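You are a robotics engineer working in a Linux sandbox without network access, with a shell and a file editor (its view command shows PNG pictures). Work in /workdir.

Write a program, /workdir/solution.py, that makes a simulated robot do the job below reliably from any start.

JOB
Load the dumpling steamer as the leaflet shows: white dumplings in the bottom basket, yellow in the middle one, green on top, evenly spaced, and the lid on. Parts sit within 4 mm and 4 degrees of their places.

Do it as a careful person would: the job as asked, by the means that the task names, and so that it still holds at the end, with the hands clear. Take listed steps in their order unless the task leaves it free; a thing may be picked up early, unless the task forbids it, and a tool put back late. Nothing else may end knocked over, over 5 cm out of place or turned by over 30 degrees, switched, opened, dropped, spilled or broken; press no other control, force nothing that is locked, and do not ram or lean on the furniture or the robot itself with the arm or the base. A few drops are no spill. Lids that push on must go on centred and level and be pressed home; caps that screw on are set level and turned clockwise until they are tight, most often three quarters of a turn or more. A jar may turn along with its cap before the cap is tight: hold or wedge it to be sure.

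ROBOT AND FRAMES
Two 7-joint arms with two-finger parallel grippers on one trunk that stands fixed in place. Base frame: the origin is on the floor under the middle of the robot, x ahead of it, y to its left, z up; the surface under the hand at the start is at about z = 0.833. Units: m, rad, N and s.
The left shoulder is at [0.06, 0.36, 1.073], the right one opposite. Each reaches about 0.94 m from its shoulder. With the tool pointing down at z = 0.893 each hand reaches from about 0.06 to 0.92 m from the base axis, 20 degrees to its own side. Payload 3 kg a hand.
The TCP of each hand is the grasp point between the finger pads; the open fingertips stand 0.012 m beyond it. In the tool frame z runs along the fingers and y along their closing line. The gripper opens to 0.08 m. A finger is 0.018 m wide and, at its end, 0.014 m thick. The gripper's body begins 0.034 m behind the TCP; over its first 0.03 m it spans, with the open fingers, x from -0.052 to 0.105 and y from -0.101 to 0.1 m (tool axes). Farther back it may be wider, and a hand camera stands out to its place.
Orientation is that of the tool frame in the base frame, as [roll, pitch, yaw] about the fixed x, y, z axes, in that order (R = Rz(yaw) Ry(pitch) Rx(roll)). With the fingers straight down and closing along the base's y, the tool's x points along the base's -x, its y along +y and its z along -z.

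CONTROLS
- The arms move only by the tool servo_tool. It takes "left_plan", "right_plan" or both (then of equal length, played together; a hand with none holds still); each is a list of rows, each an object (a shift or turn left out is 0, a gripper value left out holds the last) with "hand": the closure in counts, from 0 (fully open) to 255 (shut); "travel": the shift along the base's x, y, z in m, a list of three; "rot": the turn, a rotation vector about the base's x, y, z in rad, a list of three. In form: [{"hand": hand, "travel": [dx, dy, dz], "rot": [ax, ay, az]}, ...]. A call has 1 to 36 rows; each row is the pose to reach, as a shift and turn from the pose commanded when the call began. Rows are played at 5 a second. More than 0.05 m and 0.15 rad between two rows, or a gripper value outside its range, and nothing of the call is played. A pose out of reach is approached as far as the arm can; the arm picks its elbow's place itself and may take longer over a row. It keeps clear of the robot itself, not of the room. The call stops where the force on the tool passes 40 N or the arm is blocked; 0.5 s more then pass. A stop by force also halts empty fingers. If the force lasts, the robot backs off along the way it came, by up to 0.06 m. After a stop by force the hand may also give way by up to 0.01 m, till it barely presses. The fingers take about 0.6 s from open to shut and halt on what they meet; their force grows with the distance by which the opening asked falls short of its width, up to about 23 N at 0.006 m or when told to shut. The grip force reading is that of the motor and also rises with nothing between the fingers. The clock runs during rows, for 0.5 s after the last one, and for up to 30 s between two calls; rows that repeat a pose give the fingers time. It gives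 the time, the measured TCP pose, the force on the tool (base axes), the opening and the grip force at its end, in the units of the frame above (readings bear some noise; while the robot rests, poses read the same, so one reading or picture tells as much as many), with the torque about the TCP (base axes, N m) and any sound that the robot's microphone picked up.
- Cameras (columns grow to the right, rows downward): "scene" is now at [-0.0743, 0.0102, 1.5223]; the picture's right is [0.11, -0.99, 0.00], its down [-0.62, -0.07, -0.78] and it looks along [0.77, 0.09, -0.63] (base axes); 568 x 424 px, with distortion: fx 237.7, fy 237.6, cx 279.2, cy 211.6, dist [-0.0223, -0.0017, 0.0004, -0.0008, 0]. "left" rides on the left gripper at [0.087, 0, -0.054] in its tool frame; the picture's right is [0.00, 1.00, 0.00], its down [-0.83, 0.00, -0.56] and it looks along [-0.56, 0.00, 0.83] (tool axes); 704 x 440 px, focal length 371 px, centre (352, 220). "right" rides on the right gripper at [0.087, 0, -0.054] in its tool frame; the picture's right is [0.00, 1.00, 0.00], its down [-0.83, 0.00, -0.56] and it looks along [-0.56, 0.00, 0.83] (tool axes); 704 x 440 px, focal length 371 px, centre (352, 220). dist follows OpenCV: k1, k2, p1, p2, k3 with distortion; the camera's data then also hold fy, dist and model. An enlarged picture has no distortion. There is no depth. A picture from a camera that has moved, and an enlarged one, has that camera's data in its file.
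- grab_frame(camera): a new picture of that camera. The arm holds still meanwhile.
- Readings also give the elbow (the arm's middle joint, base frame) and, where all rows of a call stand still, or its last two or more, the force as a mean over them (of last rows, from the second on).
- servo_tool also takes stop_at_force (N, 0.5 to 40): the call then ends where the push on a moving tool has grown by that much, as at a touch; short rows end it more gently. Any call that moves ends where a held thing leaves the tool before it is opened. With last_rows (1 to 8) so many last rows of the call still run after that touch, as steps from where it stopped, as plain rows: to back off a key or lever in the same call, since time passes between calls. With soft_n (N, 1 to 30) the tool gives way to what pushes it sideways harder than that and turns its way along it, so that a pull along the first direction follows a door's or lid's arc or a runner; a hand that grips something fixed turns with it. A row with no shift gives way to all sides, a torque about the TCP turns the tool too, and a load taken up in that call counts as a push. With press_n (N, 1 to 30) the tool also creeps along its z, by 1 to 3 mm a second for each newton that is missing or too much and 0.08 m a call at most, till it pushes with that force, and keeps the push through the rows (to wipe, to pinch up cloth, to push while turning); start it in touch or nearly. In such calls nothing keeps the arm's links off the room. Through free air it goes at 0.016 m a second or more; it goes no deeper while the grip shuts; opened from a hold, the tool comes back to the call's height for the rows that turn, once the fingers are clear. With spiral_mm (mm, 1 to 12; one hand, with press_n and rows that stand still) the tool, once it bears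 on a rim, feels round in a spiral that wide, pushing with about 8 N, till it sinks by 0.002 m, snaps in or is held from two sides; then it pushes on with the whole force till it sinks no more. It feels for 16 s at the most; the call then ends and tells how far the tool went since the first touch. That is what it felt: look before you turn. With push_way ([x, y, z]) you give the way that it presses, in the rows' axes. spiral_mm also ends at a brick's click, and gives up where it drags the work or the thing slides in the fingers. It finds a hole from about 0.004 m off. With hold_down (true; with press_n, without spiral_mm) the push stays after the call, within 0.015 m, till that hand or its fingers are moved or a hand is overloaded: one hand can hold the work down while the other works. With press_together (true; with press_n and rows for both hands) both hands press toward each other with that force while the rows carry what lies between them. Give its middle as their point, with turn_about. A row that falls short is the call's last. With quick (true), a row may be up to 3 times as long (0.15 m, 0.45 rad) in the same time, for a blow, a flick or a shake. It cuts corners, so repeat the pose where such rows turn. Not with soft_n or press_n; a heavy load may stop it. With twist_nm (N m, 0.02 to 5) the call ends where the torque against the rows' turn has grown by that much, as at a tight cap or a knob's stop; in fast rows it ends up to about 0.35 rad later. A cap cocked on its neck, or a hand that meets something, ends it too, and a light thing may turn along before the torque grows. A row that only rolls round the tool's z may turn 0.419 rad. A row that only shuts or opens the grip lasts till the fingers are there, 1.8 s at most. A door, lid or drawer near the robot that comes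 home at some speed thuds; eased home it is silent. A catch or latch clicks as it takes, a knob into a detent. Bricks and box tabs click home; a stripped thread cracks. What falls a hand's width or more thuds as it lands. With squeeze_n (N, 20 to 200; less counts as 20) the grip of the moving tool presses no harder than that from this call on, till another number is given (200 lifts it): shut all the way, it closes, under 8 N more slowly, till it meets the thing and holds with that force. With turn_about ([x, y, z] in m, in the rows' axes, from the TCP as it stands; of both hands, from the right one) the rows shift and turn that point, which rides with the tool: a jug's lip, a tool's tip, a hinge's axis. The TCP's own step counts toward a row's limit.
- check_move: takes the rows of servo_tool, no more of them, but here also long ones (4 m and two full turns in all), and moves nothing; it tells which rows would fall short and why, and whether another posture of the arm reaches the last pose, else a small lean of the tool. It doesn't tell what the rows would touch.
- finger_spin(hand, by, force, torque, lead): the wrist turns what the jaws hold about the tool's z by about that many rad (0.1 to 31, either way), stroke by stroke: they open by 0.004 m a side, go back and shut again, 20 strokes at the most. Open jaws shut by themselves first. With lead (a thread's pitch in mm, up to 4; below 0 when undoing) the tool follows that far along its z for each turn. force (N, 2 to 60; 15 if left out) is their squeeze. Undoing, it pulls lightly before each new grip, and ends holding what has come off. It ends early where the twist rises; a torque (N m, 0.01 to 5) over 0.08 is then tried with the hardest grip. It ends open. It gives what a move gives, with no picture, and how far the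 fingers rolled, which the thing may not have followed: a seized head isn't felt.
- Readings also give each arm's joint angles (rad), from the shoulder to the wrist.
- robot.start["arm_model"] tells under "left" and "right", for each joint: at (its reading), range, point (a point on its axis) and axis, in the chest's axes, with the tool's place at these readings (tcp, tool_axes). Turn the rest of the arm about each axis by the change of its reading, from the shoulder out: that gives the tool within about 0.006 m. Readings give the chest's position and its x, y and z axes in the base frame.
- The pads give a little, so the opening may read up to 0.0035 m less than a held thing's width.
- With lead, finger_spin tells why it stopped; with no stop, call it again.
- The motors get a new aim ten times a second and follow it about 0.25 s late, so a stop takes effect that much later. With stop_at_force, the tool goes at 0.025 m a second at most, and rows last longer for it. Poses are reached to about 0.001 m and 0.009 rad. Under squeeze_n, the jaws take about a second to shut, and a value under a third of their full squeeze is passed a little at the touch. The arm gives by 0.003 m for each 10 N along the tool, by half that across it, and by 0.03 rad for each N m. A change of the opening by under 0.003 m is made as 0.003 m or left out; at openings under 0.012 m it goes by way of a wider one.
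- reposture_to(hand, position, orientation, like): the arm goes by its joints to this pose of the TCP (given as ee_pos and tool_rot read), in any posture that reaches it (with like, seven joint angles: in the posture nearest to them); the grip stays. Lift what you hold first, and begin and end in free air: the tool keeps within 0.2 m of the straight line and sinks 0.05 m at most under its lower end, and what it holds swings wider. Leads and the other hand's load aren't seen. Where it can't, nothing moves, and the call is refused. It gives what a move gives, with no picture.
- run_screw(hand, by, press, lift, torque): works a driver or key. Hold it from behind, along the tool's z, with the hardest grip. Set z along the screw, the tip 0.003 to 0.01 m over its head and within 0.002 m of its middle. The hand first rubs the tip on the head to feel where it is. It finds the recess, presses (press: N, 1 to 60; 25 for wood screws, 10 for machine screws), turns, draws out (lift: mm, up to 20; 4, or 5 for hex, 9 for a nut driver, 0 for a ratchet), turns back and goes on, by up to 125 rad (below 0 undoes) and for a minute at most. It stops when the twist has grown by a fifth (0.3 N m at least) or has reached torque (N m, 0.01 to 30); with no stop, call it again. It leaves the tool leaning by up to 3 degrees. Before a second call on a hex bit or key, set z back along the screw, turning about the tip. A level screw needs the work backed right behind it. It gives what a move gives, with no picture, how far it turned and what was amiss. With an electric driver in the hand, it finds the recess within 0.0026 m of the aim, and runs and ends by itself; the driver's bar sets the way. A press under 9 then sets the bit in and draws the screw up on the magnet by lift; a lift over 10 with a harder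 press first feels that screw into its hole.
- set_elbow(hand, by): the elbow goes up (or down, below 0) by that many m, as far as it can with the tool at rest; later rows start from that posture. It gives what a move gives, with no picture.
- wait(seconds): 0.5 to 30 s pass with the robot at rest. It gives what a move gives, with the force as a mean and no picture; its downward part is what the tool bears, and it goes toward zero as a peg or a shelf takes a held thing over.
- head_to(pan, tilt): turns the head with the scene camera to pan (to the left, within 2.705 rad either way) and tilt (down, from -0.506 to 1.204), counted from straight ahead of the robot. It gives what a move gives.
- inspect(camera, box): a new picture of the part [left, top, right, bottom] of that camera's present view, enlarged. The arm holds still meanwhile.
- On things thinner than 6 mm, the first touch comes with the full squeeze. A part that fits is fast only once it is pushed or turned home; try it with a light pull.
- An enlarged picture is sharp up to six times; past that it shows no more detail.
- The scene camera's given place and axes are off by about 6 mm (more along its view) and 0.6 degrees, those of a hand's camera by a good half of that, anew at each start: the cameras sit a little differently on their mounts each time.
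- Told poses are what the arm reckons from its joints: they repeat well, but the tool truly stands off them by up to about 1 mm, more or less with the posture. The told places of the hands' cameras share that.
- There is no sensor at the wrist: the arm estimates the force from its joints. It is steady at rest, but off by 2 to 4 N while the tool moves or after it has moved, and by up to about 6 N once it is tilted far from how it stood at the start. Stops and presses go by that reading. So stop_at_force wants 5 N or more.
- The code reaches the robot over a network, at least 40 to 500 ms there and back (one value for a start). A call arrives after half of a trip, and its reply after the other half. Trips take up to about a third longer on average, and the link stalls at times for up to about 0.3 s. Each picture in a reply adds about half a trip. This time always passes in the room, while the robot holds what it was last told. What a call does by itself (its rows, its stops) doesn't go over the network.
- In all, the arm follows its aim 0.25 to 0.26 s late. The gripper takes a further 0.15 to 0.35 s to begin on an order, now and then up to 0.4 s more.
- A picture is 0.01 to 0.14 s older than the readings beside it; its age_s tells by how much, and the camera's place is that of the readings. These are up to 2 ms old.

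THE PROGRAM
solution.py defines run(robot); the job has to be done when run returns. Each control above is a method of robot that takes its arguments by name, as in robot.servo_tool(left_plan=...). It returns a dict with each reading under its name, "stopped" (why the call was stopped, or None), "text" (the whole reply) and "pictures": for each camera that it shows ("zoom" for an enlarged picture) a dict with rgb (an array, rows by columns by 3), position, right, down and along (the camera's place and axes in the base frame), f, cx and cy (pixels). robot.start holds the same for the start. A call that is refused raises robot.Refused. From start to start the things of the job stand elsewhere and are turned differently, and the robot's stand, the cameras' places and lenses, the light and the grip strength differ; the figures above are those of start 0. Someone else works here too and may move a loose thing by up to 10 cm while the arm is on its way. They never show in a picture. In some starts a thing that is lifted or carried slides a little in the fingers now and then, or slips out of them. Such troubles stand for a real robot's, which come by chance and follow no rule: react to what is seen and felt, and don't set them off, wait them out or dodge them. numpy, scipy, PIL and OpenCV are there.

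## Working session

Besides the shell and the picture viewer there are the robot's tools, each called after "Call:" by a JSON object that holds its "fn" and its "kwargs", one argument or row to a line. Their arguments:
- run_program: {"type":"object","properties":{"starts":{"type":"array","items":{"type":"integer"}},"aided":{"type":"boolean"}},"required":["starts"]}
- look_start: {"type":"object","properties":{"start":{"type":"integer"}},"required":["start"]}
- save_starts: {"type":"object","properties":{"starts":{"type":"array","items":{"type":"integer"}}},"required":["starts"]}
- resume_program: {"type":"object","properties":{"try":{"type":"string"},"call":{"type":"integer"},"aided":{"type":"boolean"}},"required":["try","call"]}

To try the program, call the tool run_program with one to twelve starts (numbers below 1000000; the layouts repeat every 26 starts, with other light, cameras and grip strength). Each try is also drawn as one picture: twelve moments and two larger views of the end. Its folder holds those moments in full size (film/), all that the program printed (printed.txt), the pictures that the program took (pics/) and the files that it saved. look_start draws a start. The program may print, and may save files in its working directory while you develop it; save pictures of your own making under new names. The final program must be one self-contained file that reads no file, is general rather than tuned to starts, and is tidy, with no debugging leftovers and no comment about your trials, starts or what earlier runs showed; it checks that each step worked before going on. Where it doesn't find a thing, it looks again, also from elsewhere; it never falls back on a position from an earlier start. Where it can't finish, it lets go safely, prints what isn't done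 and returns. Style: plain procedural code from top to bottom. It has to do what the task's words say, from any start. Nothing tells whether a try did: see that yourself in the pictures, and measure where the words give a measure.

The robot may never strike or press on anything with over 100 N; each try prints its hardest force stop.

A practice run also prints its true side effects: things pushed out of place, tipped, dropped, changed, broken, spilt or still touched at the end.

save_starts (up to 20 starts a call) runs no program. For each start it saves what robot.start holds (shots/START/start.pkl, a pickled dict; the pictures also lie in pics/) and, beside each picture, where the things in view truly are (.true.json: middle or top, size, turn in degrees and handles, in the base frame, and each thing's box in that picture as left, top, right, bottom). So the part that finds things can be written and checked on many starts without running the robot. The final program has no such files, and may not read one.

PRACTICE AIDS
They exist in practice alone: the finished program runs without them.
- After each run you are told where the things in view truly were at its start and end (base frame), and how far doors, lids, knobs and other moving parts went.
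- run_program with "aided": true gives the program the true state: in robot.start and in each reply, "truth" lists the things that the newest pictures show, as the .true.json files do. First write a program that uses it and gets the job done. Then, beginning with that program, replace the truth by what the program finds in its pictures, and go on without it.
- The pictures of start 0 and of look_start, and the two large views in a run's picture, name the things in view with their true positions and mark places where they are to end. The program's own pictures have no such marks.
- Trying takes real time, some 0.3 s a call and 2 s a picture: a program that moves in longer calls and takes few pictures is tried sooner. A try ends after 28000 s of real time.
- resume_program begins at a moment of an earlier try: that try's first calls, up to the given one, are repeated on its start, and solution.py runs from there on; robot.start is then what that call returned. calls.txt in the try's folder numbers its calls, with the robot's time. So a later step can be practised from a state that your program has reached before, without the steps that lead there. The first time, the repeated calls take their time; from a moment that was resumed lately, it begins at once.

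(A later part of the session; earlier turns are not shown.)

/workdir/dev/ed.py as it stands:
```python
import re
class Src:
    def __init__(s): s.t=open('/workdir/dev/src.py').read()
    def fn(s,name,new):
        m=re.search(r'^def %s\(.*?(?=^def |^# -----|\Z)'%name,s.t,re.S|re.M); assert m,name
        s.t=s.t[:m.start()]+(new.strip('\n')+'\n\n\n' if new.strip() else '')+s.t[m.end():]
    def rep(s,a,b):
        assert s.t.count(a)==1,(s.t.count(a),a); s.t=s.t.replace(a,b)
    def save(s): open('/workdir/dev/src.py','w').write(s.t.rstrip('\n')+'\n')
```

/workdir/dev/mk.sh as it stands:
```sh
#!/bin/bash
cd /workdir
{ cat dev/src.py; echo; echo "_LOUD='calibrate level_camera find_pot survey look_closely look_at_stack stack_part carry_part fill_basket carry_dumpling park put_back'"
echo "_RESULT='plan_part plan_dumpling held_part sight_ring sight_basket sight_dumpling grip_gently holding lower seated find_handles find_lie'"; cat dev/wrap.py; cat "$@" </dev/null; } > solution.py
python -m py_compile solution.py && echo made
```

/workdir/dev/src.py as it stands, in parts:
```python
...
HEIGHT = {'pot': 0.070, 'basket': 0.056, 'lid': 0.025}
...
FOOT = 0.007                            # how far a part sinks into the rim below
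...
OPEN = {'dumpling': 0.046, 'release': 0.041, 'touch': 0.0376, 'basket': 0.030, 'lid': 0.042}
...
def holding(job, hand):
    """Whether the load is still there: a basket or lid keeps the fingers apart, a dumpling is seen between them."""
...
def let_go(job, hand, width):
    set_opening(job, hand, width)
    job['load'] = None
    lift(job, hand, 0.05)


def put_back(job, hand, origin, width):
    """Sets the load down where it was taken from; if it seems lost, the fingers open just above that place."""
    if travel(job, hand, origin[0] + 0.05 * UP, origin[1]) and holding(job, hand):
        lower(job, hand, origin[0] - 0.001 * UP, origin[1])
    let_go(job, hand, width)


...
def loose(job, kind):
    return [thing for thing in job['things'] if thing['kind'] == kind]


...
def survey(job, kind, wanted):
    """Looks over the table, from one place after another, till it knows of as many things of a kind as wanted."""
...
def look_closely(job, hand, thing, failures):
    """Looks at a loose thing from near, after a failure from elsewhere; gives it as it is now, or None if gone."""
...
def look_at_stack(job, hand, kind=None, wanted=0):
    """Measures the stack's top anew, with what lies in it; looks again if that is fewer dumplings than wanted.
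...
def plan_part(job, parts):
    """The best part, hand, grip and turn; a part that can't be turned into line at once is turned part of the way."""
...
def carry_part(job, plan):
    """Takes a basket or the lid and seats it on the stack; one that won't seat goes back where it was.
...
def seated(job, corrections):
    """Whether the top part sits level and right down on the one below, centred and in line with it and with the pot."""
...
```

```bash
cd /workdir && awk '$1>=285 && $1<=399' runs/045_start106/log.txt | grep "look_closely <\|plan_part\|sight_ring\|held_part\|lower\|seated\|  = <\|holding F" | sed 's/  */ /g' | cut -c1-150; dev/mk.sh dev/x4.py
```

```text
288 1436.3 = <basket [0.7586 0.018 1.05 ] lean 0.0 sup 1.00 grain 0.0> [err [-1.4 2. 0. ] yaw 1.0 tilt 0] 
288 1436.3 = <green [0.7296 0.001 1.0137] lean 0.0 sup 0.87> [err [-1.4 3. -0.3] yaw 4.0 tilt 0] off 0.5
288 1436.3 = <green [0.7591 0.0527 1.013 ] lean 0.0 sup 0.79> [err [-1.9 2.7 -1. ] yaw 13.0 tilt 0] off 0.9
288 1436.3 = <green [0.7871 0.0012 1.0123] lean 0.0 sup 0.80> [err [-1.9 2.2 -1.7] yaw -67.0 tilt 0] off 0.9
290 1443.6 < plan_part PLAN right <lid [ 0.8247 -0.1186 0.8638] lean 3.8 sup 0.84 grain 1.2> [err [-1.3 -0.6 -5.2] yaw 92.0 tilt 4] pick 60/20 put 59/
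293 1449.6 < look_closely <lid [ 0.8196 -0.1197 0.8649] lean 0.0 sup 0.67 grain -0.9> [err [-6.4 -1.7 -4.1] yaw 92.0 tilt 4] cpu 0.3
293 1449.6 < plan_part PLAN right <lid [ 0.8196 -0.1197 0.8649] lean 0.0 sup 0.67 grain -0.9> [err [-6.4 -1.7 -4.1] yaw 92.0 tilt 4] pick 65/20 put 66
296 1457.1 = <basket [0.7583 0.0178 1.05 ] lean 0.0 sup 1.00 grain 0.0> [err [-1.7 1.8 0. ] yaw 1.0 tilt 0] 
296 1457.1 = <green [0.7294 0.0006 1.0136] lean 0.0 sup 0.87> [err [-1.6 2.6 -0.4] yaw 4.0 tilt 0] off 0.6
296 1457.1 = <green [0.7589 0.0524 1.013 ] lean 0.0 sup 0.78> [err [-2.1 2.4 -1. ] yaw 13.0 tilt 0] off 0.9
296 1457.1 = <green [0.7868 0.0009 1.0127] lean 0.0 sup 0.78> [err [-2.2 1.9 -1.3] yaw -67.0 tilt 0] off 0.9
300 1464.8 < sight_ring [ 0.001 -0.0001 -0. ] cpu 0.1
303 1469.0 < sight_ring None cpu 0.1
306 1475.9 = <basket [0.7586 0.0177 1.05 ] lean 0.0 sup 1.00 grain 0.0> [err [-1.4 1.7 0. ] yaw 1.0 tilt 0] 
306 1475.9 = <green [0.7296 0.0006 1.0136] lean 0.0 sup 0.86> [err [-1.4 2.6 -0.4] yaw 4.0 tilt 0] off 0.4
306 1475.9 = <green [0.759 0.0523 1.0134] lean 0.0 sup 0.74> [err [-2. 2.3 -0.6] yaw 13.0 tilt 0] off 0.7
306 1475.9 = <green [0.7869 0.0009 1.0132] lean 0.0 sup 0.81> [err [-2.1 1.9 -0.8] yaw -67.0 tilt 0] off 1.2
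308 1483.1 < plan_part PLAN right <lid [ 0.8164 -0.1199 0.868 ] lean 0.0 sup 0.66 grain 1.0> [err [-9.6 -1.9 -1. ] yaw 92.0 tilt 4] pick 65/20 put 64/
311 1489.1 < look_closely <lid [ 0.8257 -0.1165 0.8619] lean 4.0 sup 0.99 grain -0.7> [err [-0.3 1.5 -7.1] yaw 92.0 tilt 4] cpu 0.3
311 1489.1 < plan_part PLAN right <lid [ 0.8257 -0.1165 0.8619] lean 4.0 sup 0.99 grain -0.7> [err [-0.3 1.5 -7.1] yaw 92.0 tilt 4] pick 60/30 put 61/
314 1496.2 = <basket [0.7582 0.018 1.05 ] lean 0.0 sup 1.00 grain 0.0> [err [-1.8 2. 0. ] yaw 1.0 tilt 0] 
314 1496.2 = <green [0.7293 0.0007 1.0133] lean 0.0 sup 0.87> [err [-1.7 2.7 -0.7] yaw 4.0 tilt 0] off 0.6
314 1496.2 = <green [0.7588 0.0526 1.013 ] lean 0.0 sup 0.78> [err [-2.2 2.6 -1. ] yaw 13.0 tilt 0] off 0.8
314 1496.2 = <green [0.7867 0.0012 1.0129] lean 0.0 sup 0.79> [err [-2.3 2.2 -1.1] yaw -67.0 tilt 0] off 1.0
318 1504.2 < sight_ring [ 0.0009 -0.0002 -0. ] cpu 0.1
321 1508.5 < sight_ring [-0.0004 -0.0002 -0. ] cpu 0.1
323 1513.7 < lower -0.0007 cpu 0.0
329 1524.2 < held_part ([ 0.0057 -0. 0.0172], [-0.5 0. -0.866]) cpu 0.5
331 1528.9 < lower -0.0003 cpu 0.0
336 1538.4 = <lid [0.7589 0.0197 1.0672] lean 0.0 sup 1.00 grain 2.3> [err [-1.1 1.7 -1.8] yaw 92.0 tilt 0] 
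336 1538.4 < seated False cpu 0.0
336 1538.4 < plan_part PLAN left <lid [0.7589 0.0197 1.0672] lean 0.0 sup 1.00 grain 2.3> [err [-1.1 1.7 -1.8] yaw 92.0 tilt 0] pick -25/20 put -27/20
341 1551.6 < sight_ring [ 0.0001 -0.0018 0. ] cpu 0.1
343 1556.6 < lower -0.0006 cpu 0.0
349 1563.6 < held_part ([ 0.0043 -0. 0.0172], [-0.342 0. -0.9397]) cpu 0.5
351 1568.3 < lower -0.0000 cpu 0.0
356 1577.9 = <lid [0.7601 0.015 1.0687] lean 0.0 sup 1.00 grain 0.1> [err [ 0.1 -1. -0.3] yaw 90.0 tilt 0] 
356 1577.9 < seated False cpu 0.0
356 1577.9 < plan_part PLAN left <lid [0.7601 0.015 1.0687] lean 0.0 sup 1.00 grain 0.1> [err [ 0.1 -1. -0.3] yaw 90.0 tilt 0] pick -25/20 put -25/20 
360 1585.9 < sight_ring [-0.0012 0.0012 -0. ] cpu 0.1
362 1590.9 < lower -0.0002 cpu 0.0
368 1597.7 < held_part ([ 0.0036 -0. 0.0179], [-0.342 0. -0.9397]) cpu 0.5
370 1602.5 < lower 0.0037 cpu 0.0
372 1603.8 < held_part ([ 0.0036 -0. 0.0179], [-0.342 0. -0.9397]) cpu 0.5
374 1607.9 < lower 0.0025 cpu 0.0
379 1617.5 = <lid [0.7573 0.018 1.0722] lean 3.2 sup 1.00 grain -0.9> [err [ 0.3 -1. -5.8] yaw 89.0 tilt 3] 
379 1617.5 < seated False cpu 0.0
379 1617.5 < plan_part PLAN left <lid [0.7573 0.018 1.0722] lean 3.2 sup 1.00 grain -0.9> [err [ 0.3 -1. -5.8] yaw 89.0 tilt 3] pick -25/20 put -24/20
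383 1625.3 < sight_ring [-0.0011 0.0013 -0. ] cpu 0.1
385 1630.2 < lower -0.0000 cpu 0.0
391 1636.5 < held_part ([ 0.004 -0. 0.0176], [-0.342 0. -0.9397]) cpu 0.5
393 1641.4 < lower -0.0005 cpu 0.0
398 1651.2 = <lid [0.7588 0.0171 1.0686] lean 0.0 sup 1.00 grain 0.6> [err [-0.2 -0.9 -0.4] yaw 90.0 tilt 0] 
398 1651.2 < seated True cpu 0.0
399 1651.2 < plan_part PLAN right <lid [0.7588 0.0171 1.068 ] lean 0.0 sup 1.00 grain 0.6> [err [-0.2 -0.9 -1. ] yaw 90.0 tilt 0] pick 30/20 put 29/20
made
```

```bash
cd /workdir && python - <<'E'
import sys; sys.path.insert(0,'dev')
from ed import Src
s=Src()
s.fn('stack_part','''
def stack_part(job, kind):
    """Puts a basket or the lid on the stack, with its slats or weave in line with the handles.

    The camera that measured the seat also judges the result, whichever hand corrects it.
    """
    count, corrections, judge = len(job['stack']) + 1, 0, 'left'
    for failures in range(8):
        if len(job['stack']) < count:
            plan = survey(job, kind, 1 + (failures > 2)) and plan_part(job, loose(job, kind))
            part = plan and look_closely(job, plan['hand'], plan['part'], failures)
            plan = part and plan_part(job, [part])
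            judge = plan['hand'] if plan else judge
            if not look_at_stack(job, judge, kind) or not plan or len(job['stack']) == count:
                continue
        else:
            corrections += 1
            job['inside'] = []
            plan = plan_part(job, [job['stack'].pop()])
        if not plan:
            return False
        carry_part(job, plan)
        if not look_at_stack(job, judge, kind):
            return False
        if len(job['stack']) == count and seated(job, corrections):
            job['stack'][-1]['centre'][2] = job['stack'][-2]['centre'][2] + HEIGHT[kind] - FOOT
            return True
    return False
''')
s.save()
E
dev/mk.sh dev/x4.py; diff dev/src_v7.py dev/src.py | grep -c '^[<>]'; for f in runs/03[26]_*/log.txt; do grep -A3 "seated False" $f | grep -o "PLAN \w* <\w*" | tr '\n' ';'; done
```

```text
made
69
PLAN right <basket;PLAN right <basket;PLAN left <basket;PLAN left <basket;PLAN left <basket;PLAN left <basket;PLAN left <basket;PLAN left <basket;PLAN left <basket;PLAN left <basket;PLAN left <basket;PLAN left <basket;PLAN left <basket;PLAN left <basket;PLAN right <lid;PLAN right <lid;
```

Call:
{"fn": "run_program", "kwargs": {
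  "starts": [1,5,3,13,16,21],
  "aided": true
}}

```text
start 1: the program ran to its end; ended at 955 s after 378 calls; force stops 0; side effects: none; picture: runs/047_start1/film.png
truly, at the start (base frame, m): bamboo basket middle [0.66, 0.176, 0.861], turned -89.0 degrees; white dumpling middle [0.61, -0.151, 0.847], turned -148.0 degrees; white dumpling middle [0.751, -0.196, 0.855], turned -53.0 degrees; white dumpling middle [0.783, -0.343, 0.847], turned 64.0 degrees; bamboo basket middle [0.84, 0.18, 0.861], turned -55.0 degrees; yellow dumpling middle [0.685, -0.193, 0.855], turned -93.0 degrees; yellow dumpling middle [0.748, -0.262, 0.855], turned -53.0 degrees; yellow dumpling middle [0.82, -0.133, 0.855], turned -13.0 degrees; bamboo basket middle [0.752, 0.333, 0.861], turned -20.0 degrees; green dumpling middle [0.682, -0.259, 0.855], turned -93.0 degrees; green dumpling middle [0.754, -0.13, 0.855], turned -53.0 degrees; green dumpling middle [0.817, -0.199, 0.855], turned -13.0 degrees; bamboo lid middle [0.966, -0.232, 0.854], turned -71.0 degrees; steamer pot middle [0.76, 0.015, 0.868], turned 0.0 degrees; dumpling board middle [0.751, -0.196, 0.837], turned -93.0 degrees
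truly, at the end (base frame, m): bamboo basket middle [0.759, 0.013, 0.924], turned 0.0 degrees; white dumpling middle [0.61, -0.151, 0.847], turned -148.0 degrees; white dumpling middle [0.751, -0.196, 0.855], turned -53.0 degrees; white dumpling middle [0.783, -0.343, 0.847], turned 64.0 degrees; bamboo basket middle [0.807, 0.113, 0.907], turned -27.0 degrees; yellow dumpling middle [0.685, -0.193, 0.855], turned -93.0 degrees; yellow dumpling middle [0.748, -0.262, 0.855], turned -53.0 degrees; yellow dumpling middle [0.82, -0.133, 0.855], turned -13.0 degrees; bamboo basket middle [0.758, 0.012, 0.973], turned 0.0 degrees; green dumpling middle [0.682, -0.259, 0.855], turned -93.0 degrees; green dumpling middle [0.754, -0.13, 0.855], turned -53.0 degrees; green dumpling middle [0.817, -0.199, 0.855], turned -13.0 degrees; bamboo lid middle [0.966, -0.232, 0.854], turned -71.0 degrees
Not done: top basket, green dumplings, lid
calls 378 time 955.2 cpu 94

start 5: the program ran to its end; ended at 559 s after 268 calls; force stops 0; side effects: none; picture: runs/047_start5/film.png
truly, at the start (base frame, m): bamboo basket middle [0.665, 0.33, 0.861], turned -90.0 degrees; white dumpling middle [0.612, 0.01, 0.855], turned -83.0 degrees; white dumpling middle [0.686, -0.048, 0.855], turned -43.0 degrees; white dumpling middle [0.76, -0.105, 0.855], turned -3.0 degrees; bamboo basket middle [0.84, 0.33, 0.861], turned -55.0 degrees; yellow dumpling middle [0.62, -0.056, 0.855], turned -83.0 degrees; yellow dumpling middle [0.694, -0.113, 0.855], turned -43.0 degrees; yellow dumpling middle [0.744, 0.026, 0.855], turned -3.0 degrees; bamboo basket middle [0.801, 0.49, 0.861], turned -20.0 degrees; green dumpling middle [0.629, -0.121, 0.855], turned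 -83.0 degrees; green dumpling middle [0.678, 0.018, 0.855], turned -43.0 degrees; green dumpling middle [0.752, -0.04, 0.855], turned -3.0 degrees; bamboo lid middle [0.905, -0.101, 0.854], turned -69.0 degrees; dumpling board middle [0.686, -0.048, 0.837], turned -83.0 degrees; steamer pot middle [0.76, 0.165, 0.868], turned 0.0 degrees
truly, at the end (base frame, m): bamboo basket middle [0.76, 0.163, 0.924], turned 0.0 degrees; white dumpling middle [0.612, 0.01, 0.855], turned -83.0 degrees; white dumpling middle [0.686, -0.048, 0.855], turned -43.0 degrees; white dumpling middle [0.76, -0.105, 0.855], turned -3.0 degrees; bamboo basket middle [0.76, 0.164, 0.973], turned -1.0 degrees; yellow dumpling middle [0.62, -0.056, 0.855], turned -83.0 degrees; yellow dumpling middle [0.694, -0.113, 0.855], turned -43.0 degrees; yellow dumpling middle [0.744, 0.026, 0.855], turned -3.0 degrees; bamboo basket middle [0.759, 0.165, 1.022], turned 0.0 degrees; green dumpling middle [0.629, -0.121, 0.855], turned -83.0 degrees; green dumpling middle [0.678, 0.018, 0.855], turned -43.0 degrees; green dumpling middle [0.752, -0.04, 0.855], turned -3.0 degrees; bamboo lid middle [0.76, 0.165, 1.064], turned -89.0 degrees
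The steamer is loaded.
calls 268 time 558.6 cpu 27

start 3: the program ran to its end; ended at 641 s after 328 calls; force stops 0; side effects: none; picture: runs/047_start3/film.png
truly, at the start (base frame, m): bamboo basket middle [0.665, 0.33, 0.861], turned -90.0 degrees; white dumpling middle [0.628, 0.012, 0.855], turned -96.0 degrees; white dumpling middle [0.686, -0.061, 0.855], turned -56.0 degrees; white dumpling middle [0.78, -0.191, 0.847], turned 165.0 degrees; bamboo basket middle [0.84, 0.33, 0.861], turned -55.0 degrees; yellow dumpling middle [0.621, -0.053, 0.855], turned -96.0 degrees; yellow dumpling middle [0.679, -0.126, 0.855], turned -56.0 degrees; yellow dumpling middle [0.759, -0.002, 0.855], turned -16.0 degrees; bamboo basket middle [0.758, 0.484, 0.861], turned -21.0 degrees; green dumpling middle [0.613, -0.119, 0.855], turned -96.0 degrees; green dumpling middle [0.694, 0.005, 0.855], turned -56.0 degrees; green dumpling middle [0.752, -0.068, 0.855], turned -16.0 degrees; bamboo lid middle [0.949, -0.155, 0.854], turned -62.0 degrees; steamer pot middle [0.76, 0.165, 0.868], turned 0.0 degrees; dumpling board middle [0.686, -0.061, 0.837], turned -96.0 degrees
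truly, at the end (base frame, m): bamboo basket middle [0.759, 0.165, 0.924], turned 0.0 degrees; white dumpling middle [0.628, 0.012, 0.855], turned -96.0 degrees; white dumpling middle [0.686, -0.061, 0.855], turned -56.0 degrees; white dumpling middle [0.78, -0.191, 0.847], turned 165.0 degrees; bamboo basket middle [0.76, 0.166, 0.973], turned 1.0 degrees; yellow dumpling middle [0.621, -0.053, 0.855], turned -96.0 degrees; yellow dumpling middle [0.679, -0.126, 0.855], turned -56.0 degrees; yellow dumpling middle [0.759, -0.002, 0.855], turned -16.0 degrees; bamboo basket middle [0.759, 0.166, 1.022], turned -1.0 degrees; green dumpling middle [0.613, -0.119, 0.855], turned -96.0 degrees; green dumpling middle [0.694, 0.005, 0.855], turned -56.0 degrees; green dumpling middle [0.752, -0.068, 0.855], turned -16.0 degrees; bamboo lid middle [0.759, 0.167, 1.064], turned 0.0 degrees
The steamer is loaded.
calls 328 time 641.1 cpu 35

start 13: the program ran to its end; ended at 748 s after 365 calls; force stops 0; side effects: ds basket1 was dropped, not set down; ds lid was dropped, not set down; ds basket2 was dropped, not set down; picture: runs/047_start13/film.png
truly, at the start (base frame, m): bamboo basket middle [0.665, 0.18, 0.861], turned -90.0 degrees; white dumpling middle [0.693, -0.162, 0.855], turned -117.0 degrees; white dumpling middle [0.722, -0.25, 0.855], turned -77.0 degrees; white dumpling middle [0.751, -0.339, 0.855], turned -37.0 degrees; bamboo basket middle [0.84, 0.18, 0.861], turned -55.0 degrees; yellow dumpling middle [0.66, -0.209, 0.855], turned 37.0 degrees; yellow dumpling middle [0.692, -0.309, 0.855], turned -77.0 degrees; yellow dumpling middle [0.81, -0.211, 0.855], turned -31.0 degrees; bamboo basket middle [0.744, 0.337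, 0.861], turned -21.0 degrees; green dumpling middle [0.633, -0.279, 0.855], turned -117.0 degrees; green dumpling middle [0.752, -0.192, 0.855], turned -77.0 degrees; green dumpling middle [0.781, -0.28, 0.855], turned -37.0 degrees; bamboo lid middle [0.946, -0.252, 0.854], turned -176.0 degrees; steamer pot middle [0.76, 0.015, 0.868], turned 0.0 degrees
truly, at the end (base frame, m): bamboo basket middle [0.758, 0.015, 0.924], turned 0.0 degrees; white dumpling middle [0.693, -0.162, 0.855], turned -117.0 degrees; white dumpling middle [0.722, -0.25, 0.855], turned -77.0 degrees; white dumpling middle [0.751, -0.339, 0.855], turned -37.0 degrees; bamboo basket middle [0.759, 0.016, 0.973], turned 0.0 degrees; yellow dumpling middle [0.66, -0.209, 0.855], turned 37.0 degrees; yellow dumpling middle [0.692, -0.309, 0.855], turned -77.0 degrees; yellow dumpling middle [0.81, -0.211, 0.855], turned -31.0 degrees; bamboo basket middle [0.76, 0.015, 1.022], turned 1.0 degrees; green dumpling middle [0.633, -0.279, 0.855], turned -117.0 degrees; green dumpling middle [0.752, -0.192, 0.855], turned -77.0 degrees; green dumpling middle [0.781, -0.28, 0.855], turned -37.0 degrees; bamboo lid middle [0.759, 0.016, 1.064], turned 179.0 degrees
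The steamer is loaded.
calls 365 time 747.5 cpu 37

start 16: the program ran to its end; ended at 915 s after 388 calls; force stops 1, the hardest at 61 N; side effects: none; picture: runs/047_start16/film.png
truly, at the start (base frame, m): bamboo basket middle [0.665, 0.28, 0.861], turned -90.0 degrees; white dumpling middle [0.641, -0.025, 0.855], turned -97.0 degrees; white dumpling middle [0.698, -0.099, 0.855], turned -57.0 degrees; white dumpling middle [0.772, -0.213, 0.852], turned -175.0 degrees; bamboo basket middle [0.84, 0.28, 0.861], turned -55.0 degrees; yellow dumpling middle [0.633, -0.091, 0.855], turned -97.0 degrees; yellow dumpling middle [0.69, -0.164, 0.855], turned -57.0 degrees; yellow dumpling middle [0.772, -0.041, 0.855], turned -17.0 degrees; bamboo basket middle [0.782, 0.437, 0.861], turned -22.0 degrees; green dumpling middle [0.625, -0.156, 0.855], turned -97.0 degrees; green dumpling middle [0.706, -0.033, 0.855], turned -57.0 degrees; green dumpling middle [0.764, -0.107, 0.855], turned -17.0 degrees; bamboo lid middle [0.922, -0.151, 0.854], turned -159.0 degrees; steamer pot middle [0.76, 0.115, 0.868], turned 0.0 degrees; dumpling board middle [0.698, -0.099, 0.837], turned -97.0 degrees
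truly, at the end (base frame, m): bamboo basket middle [0.76, 0.114, 0.924], turned -1.0 degrees; white dumpling middle [0.641, -0.025, 0.855], turned -97.0 degrees; white dumpling middle [0.698, -0.099, 0.855], turned -57.0 degrees; white dumpling middle [0.772, -0.213, 0.852], turned -175.0 degrees; bamboo basket middle [0.832, 0.238, 0.905], turned -24.0 degrees; yellow dumpling middle [0.633, -0.091, 0.855], turned -97.0 degrees; yellow dumpling middle [0.69, -0.164, 0.855], turned -57.0 degrees; yellow dumpling middle [0.772, -0.041, 0.855], turned -17.0 degrees; bamboo basket middle [0.759, 0.116, 0.973], turned -1.0 degrees; green dumpling middle [0.625, -0.156, 0.855], turned -97.0 degrees; green dumpling middle [0.706, -0.033, 0.855], turned -57.0 degrees; green dumpling middle [0.764, -0.107, 0.855], turned -17.0 degrees; bamboo lid middle [0.922, -0.151, 0.854], turned -159.0 degrees
Not done: top basket, green dumplings, lid
calls 388 time 914.7 cpu 98

start 21: the program ran to its end; ended at 535 s after 303 calls; force stops 0; side effects: ds basket0 was dropped, not set down; ds basket2 was dropped, not set down; ds basket1 was dropped, not set down; picture: runs/047_start21/film.png
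truly, at the start (base frame, m): bamboo basket middle [0.665, 0.23, 0.861], turned -90.0 degrees; white dumpling middle [0.606, -0.061, 0.855], turned -32.0 degrees; white dumpling middle [0.676, -0.135, 0.855], turned -54.0 degrees; white dumpling middle [0.738, -0.205, 0.855], turned -14.0 degrees; bamboo basket middle [0.84, 0.23, 0.861], turned -55.0 degrees; yellow dumpling middle [0.611, -0.131, 0.855], turned -94.0 degrees; yellow dumpling middle [0.672, -0.201, 0.855], turned -54.0 degrees; yellow dumpling middle [0.747, -0.074, 0.855], turned -14.0 degrees; bamboo basket middle [0.759, 0.391, 0.861], turned -20.0 degrees; green dumpling middle [0.606, -0.196, 0.855], turned -94.0 degrees; green dumpling middle [0.681, -0.069, 0.855], turned -54.0 degrees; green dumpling middle [0.742, -0.14, 0.855], turned -14.0 degrees; bamboo lid middle [0.952, -0.136, 0.854], turned 94.0 degrees; steamer pot middle [0.76, 0.065, 0.868], turned 0.0 degrees; dumpling board middle [0.676, -0.135, 0.837], turned -94.0 degrees
truly, at the end (base frame, m): bamboo basket middle [0.76, 0.064, 0.924], turned 0.0 degrees; white dumpling middle [0.606, -0.061, 0.855], turned -32.0 degrees; white dumpling middle [0.676, -0.135, 0.855], turned -54.0 degrees; white dumpling middle [0.738, -0.205, 0.855], turned -14.0 degrees; bamboo basket middle [0.76, 0.064, 0.973], turned -1.0 degrees; yellow dumpling middle [0.611, -0.131, 0.855], turned -94.0 degrees; yellow dumpling middle [0.672, -0.201, 0.855], turned -54.0 degrees; yellow dumpling middle [0.747, -0.074, 0.855], turned -14.0 degrees; bamboo basket middle [0.761, 0.066, 1.022], turned 0.0 degrees; green dumpling middle [0.606, -0.196, 0.855], turned -94.0 degrees; green dumpling middle [0.681, -0.069, 0.855], turned -54.0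 degrees; green dumpling middle [0.742, -0.14, 0.855], turned -14.0 degrees; bamboo lid middle [0.76, 0.067, 1.064], turned 92.0 degrees
The steamer is loaded.
calls 303 time 534.6 cpu 29
```

```bash
cd /workdir && for d in $(ls -d runs/0* | tail -6); do echo $d; grep "LANDED\|< stack_part\|STOP \|Error" $d/log.txt | python -c "
import sys,re
for l in sys.stdin:
    if 'LANDED' in l:
        T=eval(l.split('LANDED')[1]); print('  landed',[(c,t) for n,c,t in T if t or c[2] not in (0.861,0.854,0.855,0.924,0.973)],end='')
    else: print(' ',l.split(None,2)[2].strip()[:22],end='')
print()"; done
```

```text
runs/047_start1
  landed [([0.724, 0.051, 0.931], 0)]  < stack_part True cpu   landed [([0.807, 0.113, 0.907], 77)]  < stack_part True cpu   < stack_part False cpu
runs/047_start13
  landed [([0.695, 0.132, 0.892], 36)]  . servo left 10 [0.771  . servo left 6 [0.7716  < stack_part True cpu   landed []  < stack_part True cpu   landed []  < stack_part True cpu   . servo right 13 [ 0.9  landed []  < stack_part True cpu 
runs/047_start16
  landed []  < stack_part True cpu   . servo left 7 [0.7801  landed [([0.832, 0.238, 0.905], 90)]  < stack_part True cpu   < stack_part False cpu
runs/047_start21
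  landed []  < stack_part True cpu   landed []  < stack_part True cpu   landed []  < stack_part True cpu   landed [([0.766, 0.034, 1.071], 0)]  < stack_part True cpu 
runs/047_start3
  landed [([0.702, 0.282, 0.893], 38)]  . servo left 11 [0.777  . servo left 6 [0.7773  < stack_part True cpu   landed []  < stack_part True cpu   landed []  < stack_part True cpu   landed []  < stack_part True cpu 
runs/047_start5
  landed []  < stack_part True cpu   landed [([0.794, 0.221, 0.98], 0)]  < stack_part True cpu   landed [([0.767, 0.191, 1.029], 0)]  < stack_part True cpu   landed []  < stack_part True cpu 
```

```bash
cd /workdir && for s in 16 13 3; do grep -B2 -A1 "STOP " runs/047_start$s/log.txt | sed 's/  */ /g' | cut -c1-170 | head -12; echo; done; grep -h "DROPPED" runs/047_start{3,13,21}/log.txt | sed 's/  */ /g' | tr '\n' ';'
```

```text
122 235.8 > put_back left ([0.7759 0.256 0.8757], -70/0) 0.0300
123 238.0 . servo left 7 [0.7759 0.2558 1.0473] -70/-0 open 0.0 ff 26.5 F [ 1.1 -1.8 -1.8] 
124 240.1 . servo left 7 [0.7801 0.255 0.9817] -70/2 open 6.6 ff 0.1 F [-0.6 -0.6 0.8] STOP stopped in row 7 (left hand): the force on the tool passed i 
124 240.1 < travel False cpu 0.0

 85 182.9 < sight_ring [-0. -0.0007 -0. ] cpu 0.1
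 86 185.0 . servo left 3 [0.7707 0.1794 0.923 ] -90/-0 open 29.9 ff 0.0 F [-1.2 1.2 -2.5] 
 87 187.2 . servo left 10 [0.7719 0.1804 0.9007] -90/-0 open 29.9 ff 0.0 F [-0.4 1.5 -0.8] STOP stopped in row 7 (left hand): the force on the tool changed 
 88 188.5 . servo left 6 [0.7716 0.1803 0.9008] -90/-0 open 29.9 ff 0.0 F [-0.7 2.1 -1.2] STOP stopped in row 2 (left hand): the force on the tool changed 
 88 188.5 < lower 0.0272 cpu 0.0
--
294 603.5 . servo right 3 [ 0.9412 -0.2508 0.8934] 170/-44 open 23.0 ff 34.0 F [-0.1 -1.1 -0.7] 
294 603.5 < holding True cpu 0.0
295 605.2 . servo right 13 [ 0.9411 -0.2507 0.963 ] 170/-44 open 0.0 ff 22.9 F [-1.6 -0.6 -1.4] STOP stopped in row 4 (right hand): the held thing left the tool; 
295 605.2 < holding False cpu 0.0

 82 159.7 < sight_ring [ 0.0005 -0.0001 -0. ] cpu 0.1
 83 161.5 . servo left 3 [0.7774 0.3011 0.9249] -65/-0 open 29.9 ff 0.0 F [-0.4 0.8 0. ] 
 84 163.7 . servo left 11 [0.777 0.3009 0.9013] -65/-0 open 29.9 ff 0.1 F [-0.9 0.4 1.1] STOP stopped in row 7 (left hand): the force on the tool changed 
 85 164.9 . servo left 6 [0.7773 0.3007 0.9013] -65/0 open 29.9 ff 0.3 F [-0.2 -1.3 0.8] STOP stopped in row 3 (left hand): the force on the tool changed 
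 85 164.9 < lower 0.0266 cpu 0.0

 57 113.4 DROPPED basket [0.7244 0.1753 0.9977];146 274.8 DROPPED basket [0.7741 0.3068 1.0035];210 388.7 DROPPED basket [0.7929 0.5434 0.9307];274 510.0 DROPPED lid [ 0.9417 -0.1569 1.0202]; 61 137.5 DROPPED basket [0.6647 0.0862 0.9983];150 319.8 DROPPED basket [0.7723 0.1861 1.0335];234 478.4 DROPPED basket [0.7717 0.3978 1.0129];325 665.5 DROPPED lid [ 0.9353 -0.2511 1.01 ]; 57 104.4 DROPPED basket [0.7214 0.233 0.997 ];122 215.9 DROPPED basket [0.7643 0.1609 1.0464];188 325.6 DROPPED basket [0.7927 0.3636 1.0961];254 444.8 DROPPED lid [0.7738 0.0434 1.1439];
```

```bash
cd /workdir && python - <<'E'
import sys; sys.path.insert(0,'dev')
from ed import Src
s=Src()
s.rep('''                break
    put_back(job, hand, origin, OPEN[kind])
''','''                break
    if holding(job, hand):
        put_back(job, hand, origin, OPEN[kind])
    else:
        let_go(job, hand, OPEN[kind])
''')
s.save()
E
cp dev/src.py dev/src_v8.py; cp dev/src.py solution.py; python -m py_compile solution.py; python -m pyflakes solution.py 2>&1 | head -3; awk 'length>120' solution.py; diff dev/src_v7.py solution.py | grep '^>' | cut -c3-
```

```text
python3.13: No module named pyflakes
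def fit_ring(view, kind, centre, slack, axis=UP, held=False):
    start = pose = np.r_[centre, np.cross(UP, axis)[:2]]
def find_rings(view, kind, centre, half):
    """All rims at about the height of centre and within half of it, the plainest first. A slight lean is ignored."""
    step, lean = 0.0015, 1e-4 if kind == 'pot' else 0.05
            rings.append({**ring, 'axis': UP if ring['axis'][2] > np.cos(0.035) else ring['axis'],
                          'grain': find_grain(view, kind, ring['centre'])[0] if kind in GRAIN_FOLD else None})
              for ring in find_rings(view, kind, middle + (TABLE + HEIGHT[kind] + 0.002) * UP, half)
def find_top(view, top, kind):
    """The stack's top rim, and whether it is that of an added part, seated or lying askew; or None and False."""
    fits = [(ring['support'], ring, False) for ring in find_rings(view, top['kind'], top['centre'], 0.12)
            if apart(ring['centre'], top['centre']) < 0.01 or kind_of_ring(view, ring['centre']) == top['kind']]
    for rise in (HEIGHT[kind] - FOOT, HEIGHT[kind]) if kind else ():
        fits += [(ring['support'] + 0.3 * (ring['support'] > 0.5 and apart(ring['centre'], top['centre']) > 0.015),
                  ring, True) for ring in find_rings(view, kind, top['centre'] + rise * UP, 0.12)]
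    return max(fits, key=lambda fit: fit[0], default=(0, None, False))[1:]


        ring, added = find_top(view, top, kind)
        if not added:
    """The grips on a basket's wall or the lid's knob, in the part's frame, each with a cost for its tilt.

    The lid's last grips hold the camera too low to watch it; they are for a lid that lies hard by the stack.
    """
        offsets = 0.069 * sides[:, None] * rotations[..., 1] - 0.018 * UP - 0.004 * rotations[..., 2]
        return offsets, rotations, 0.01 * abs(tilts)
    yaws, tilts = (a.ravel() for a in np.meshgrid(YAWS, np.radians([-50, -44, -37, -30, -20, 0, 20, 30, 37, 44])))
    return KNOB * UP - 0.0065 * rotations[..., 2], rotations, np.where(tilts > 0.4, 0.15, 0.0033) * abs(tilts)
        offsets, rotations, costs = part_grips(part)
                score = picks[usable] + puts - costs[usable] - 0.002 * abs(angle - needed)
    lean = 1e-4 if ring['axis'] is UP else 0.05
    found = fit_ring(look(job, hand), ring['kind'], ring['centre'], [0.02, 0.02, 0.005, lean, lean], ring['axis'])
    fits = [fit_ring(view, kind, here + facing @ grip[0] - sag * UP, [0.002, 0.002, 0.004, 0.03, 0.03], held=True)
    on_stack = apart(part['centre'], seat) < 0.12
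    if holding(job, hand):
        put_back(job, hand, origin, OPEN[kind])
    else:
        let_go(job, hand, OPEN[kind])
    return (abs(top['centre'][2] - seat[2]) < 0.003 and top['axis'] is UP
    """Puts a basket or the lid on the stack, with its slats or weave in line with the handles.

    The camera that measured the seat also judges the result, whichever hand corrects it.
    """
    count, corrections, judge = len(job['stack']) + 1, 0, 'left'
            judge = plan['hand'] if plan else judge
            if not look_at_stack(job, judge, kind) or not plan or len(job['stack']) == count:
        if not look_at_stack(job, judge, kind):
```

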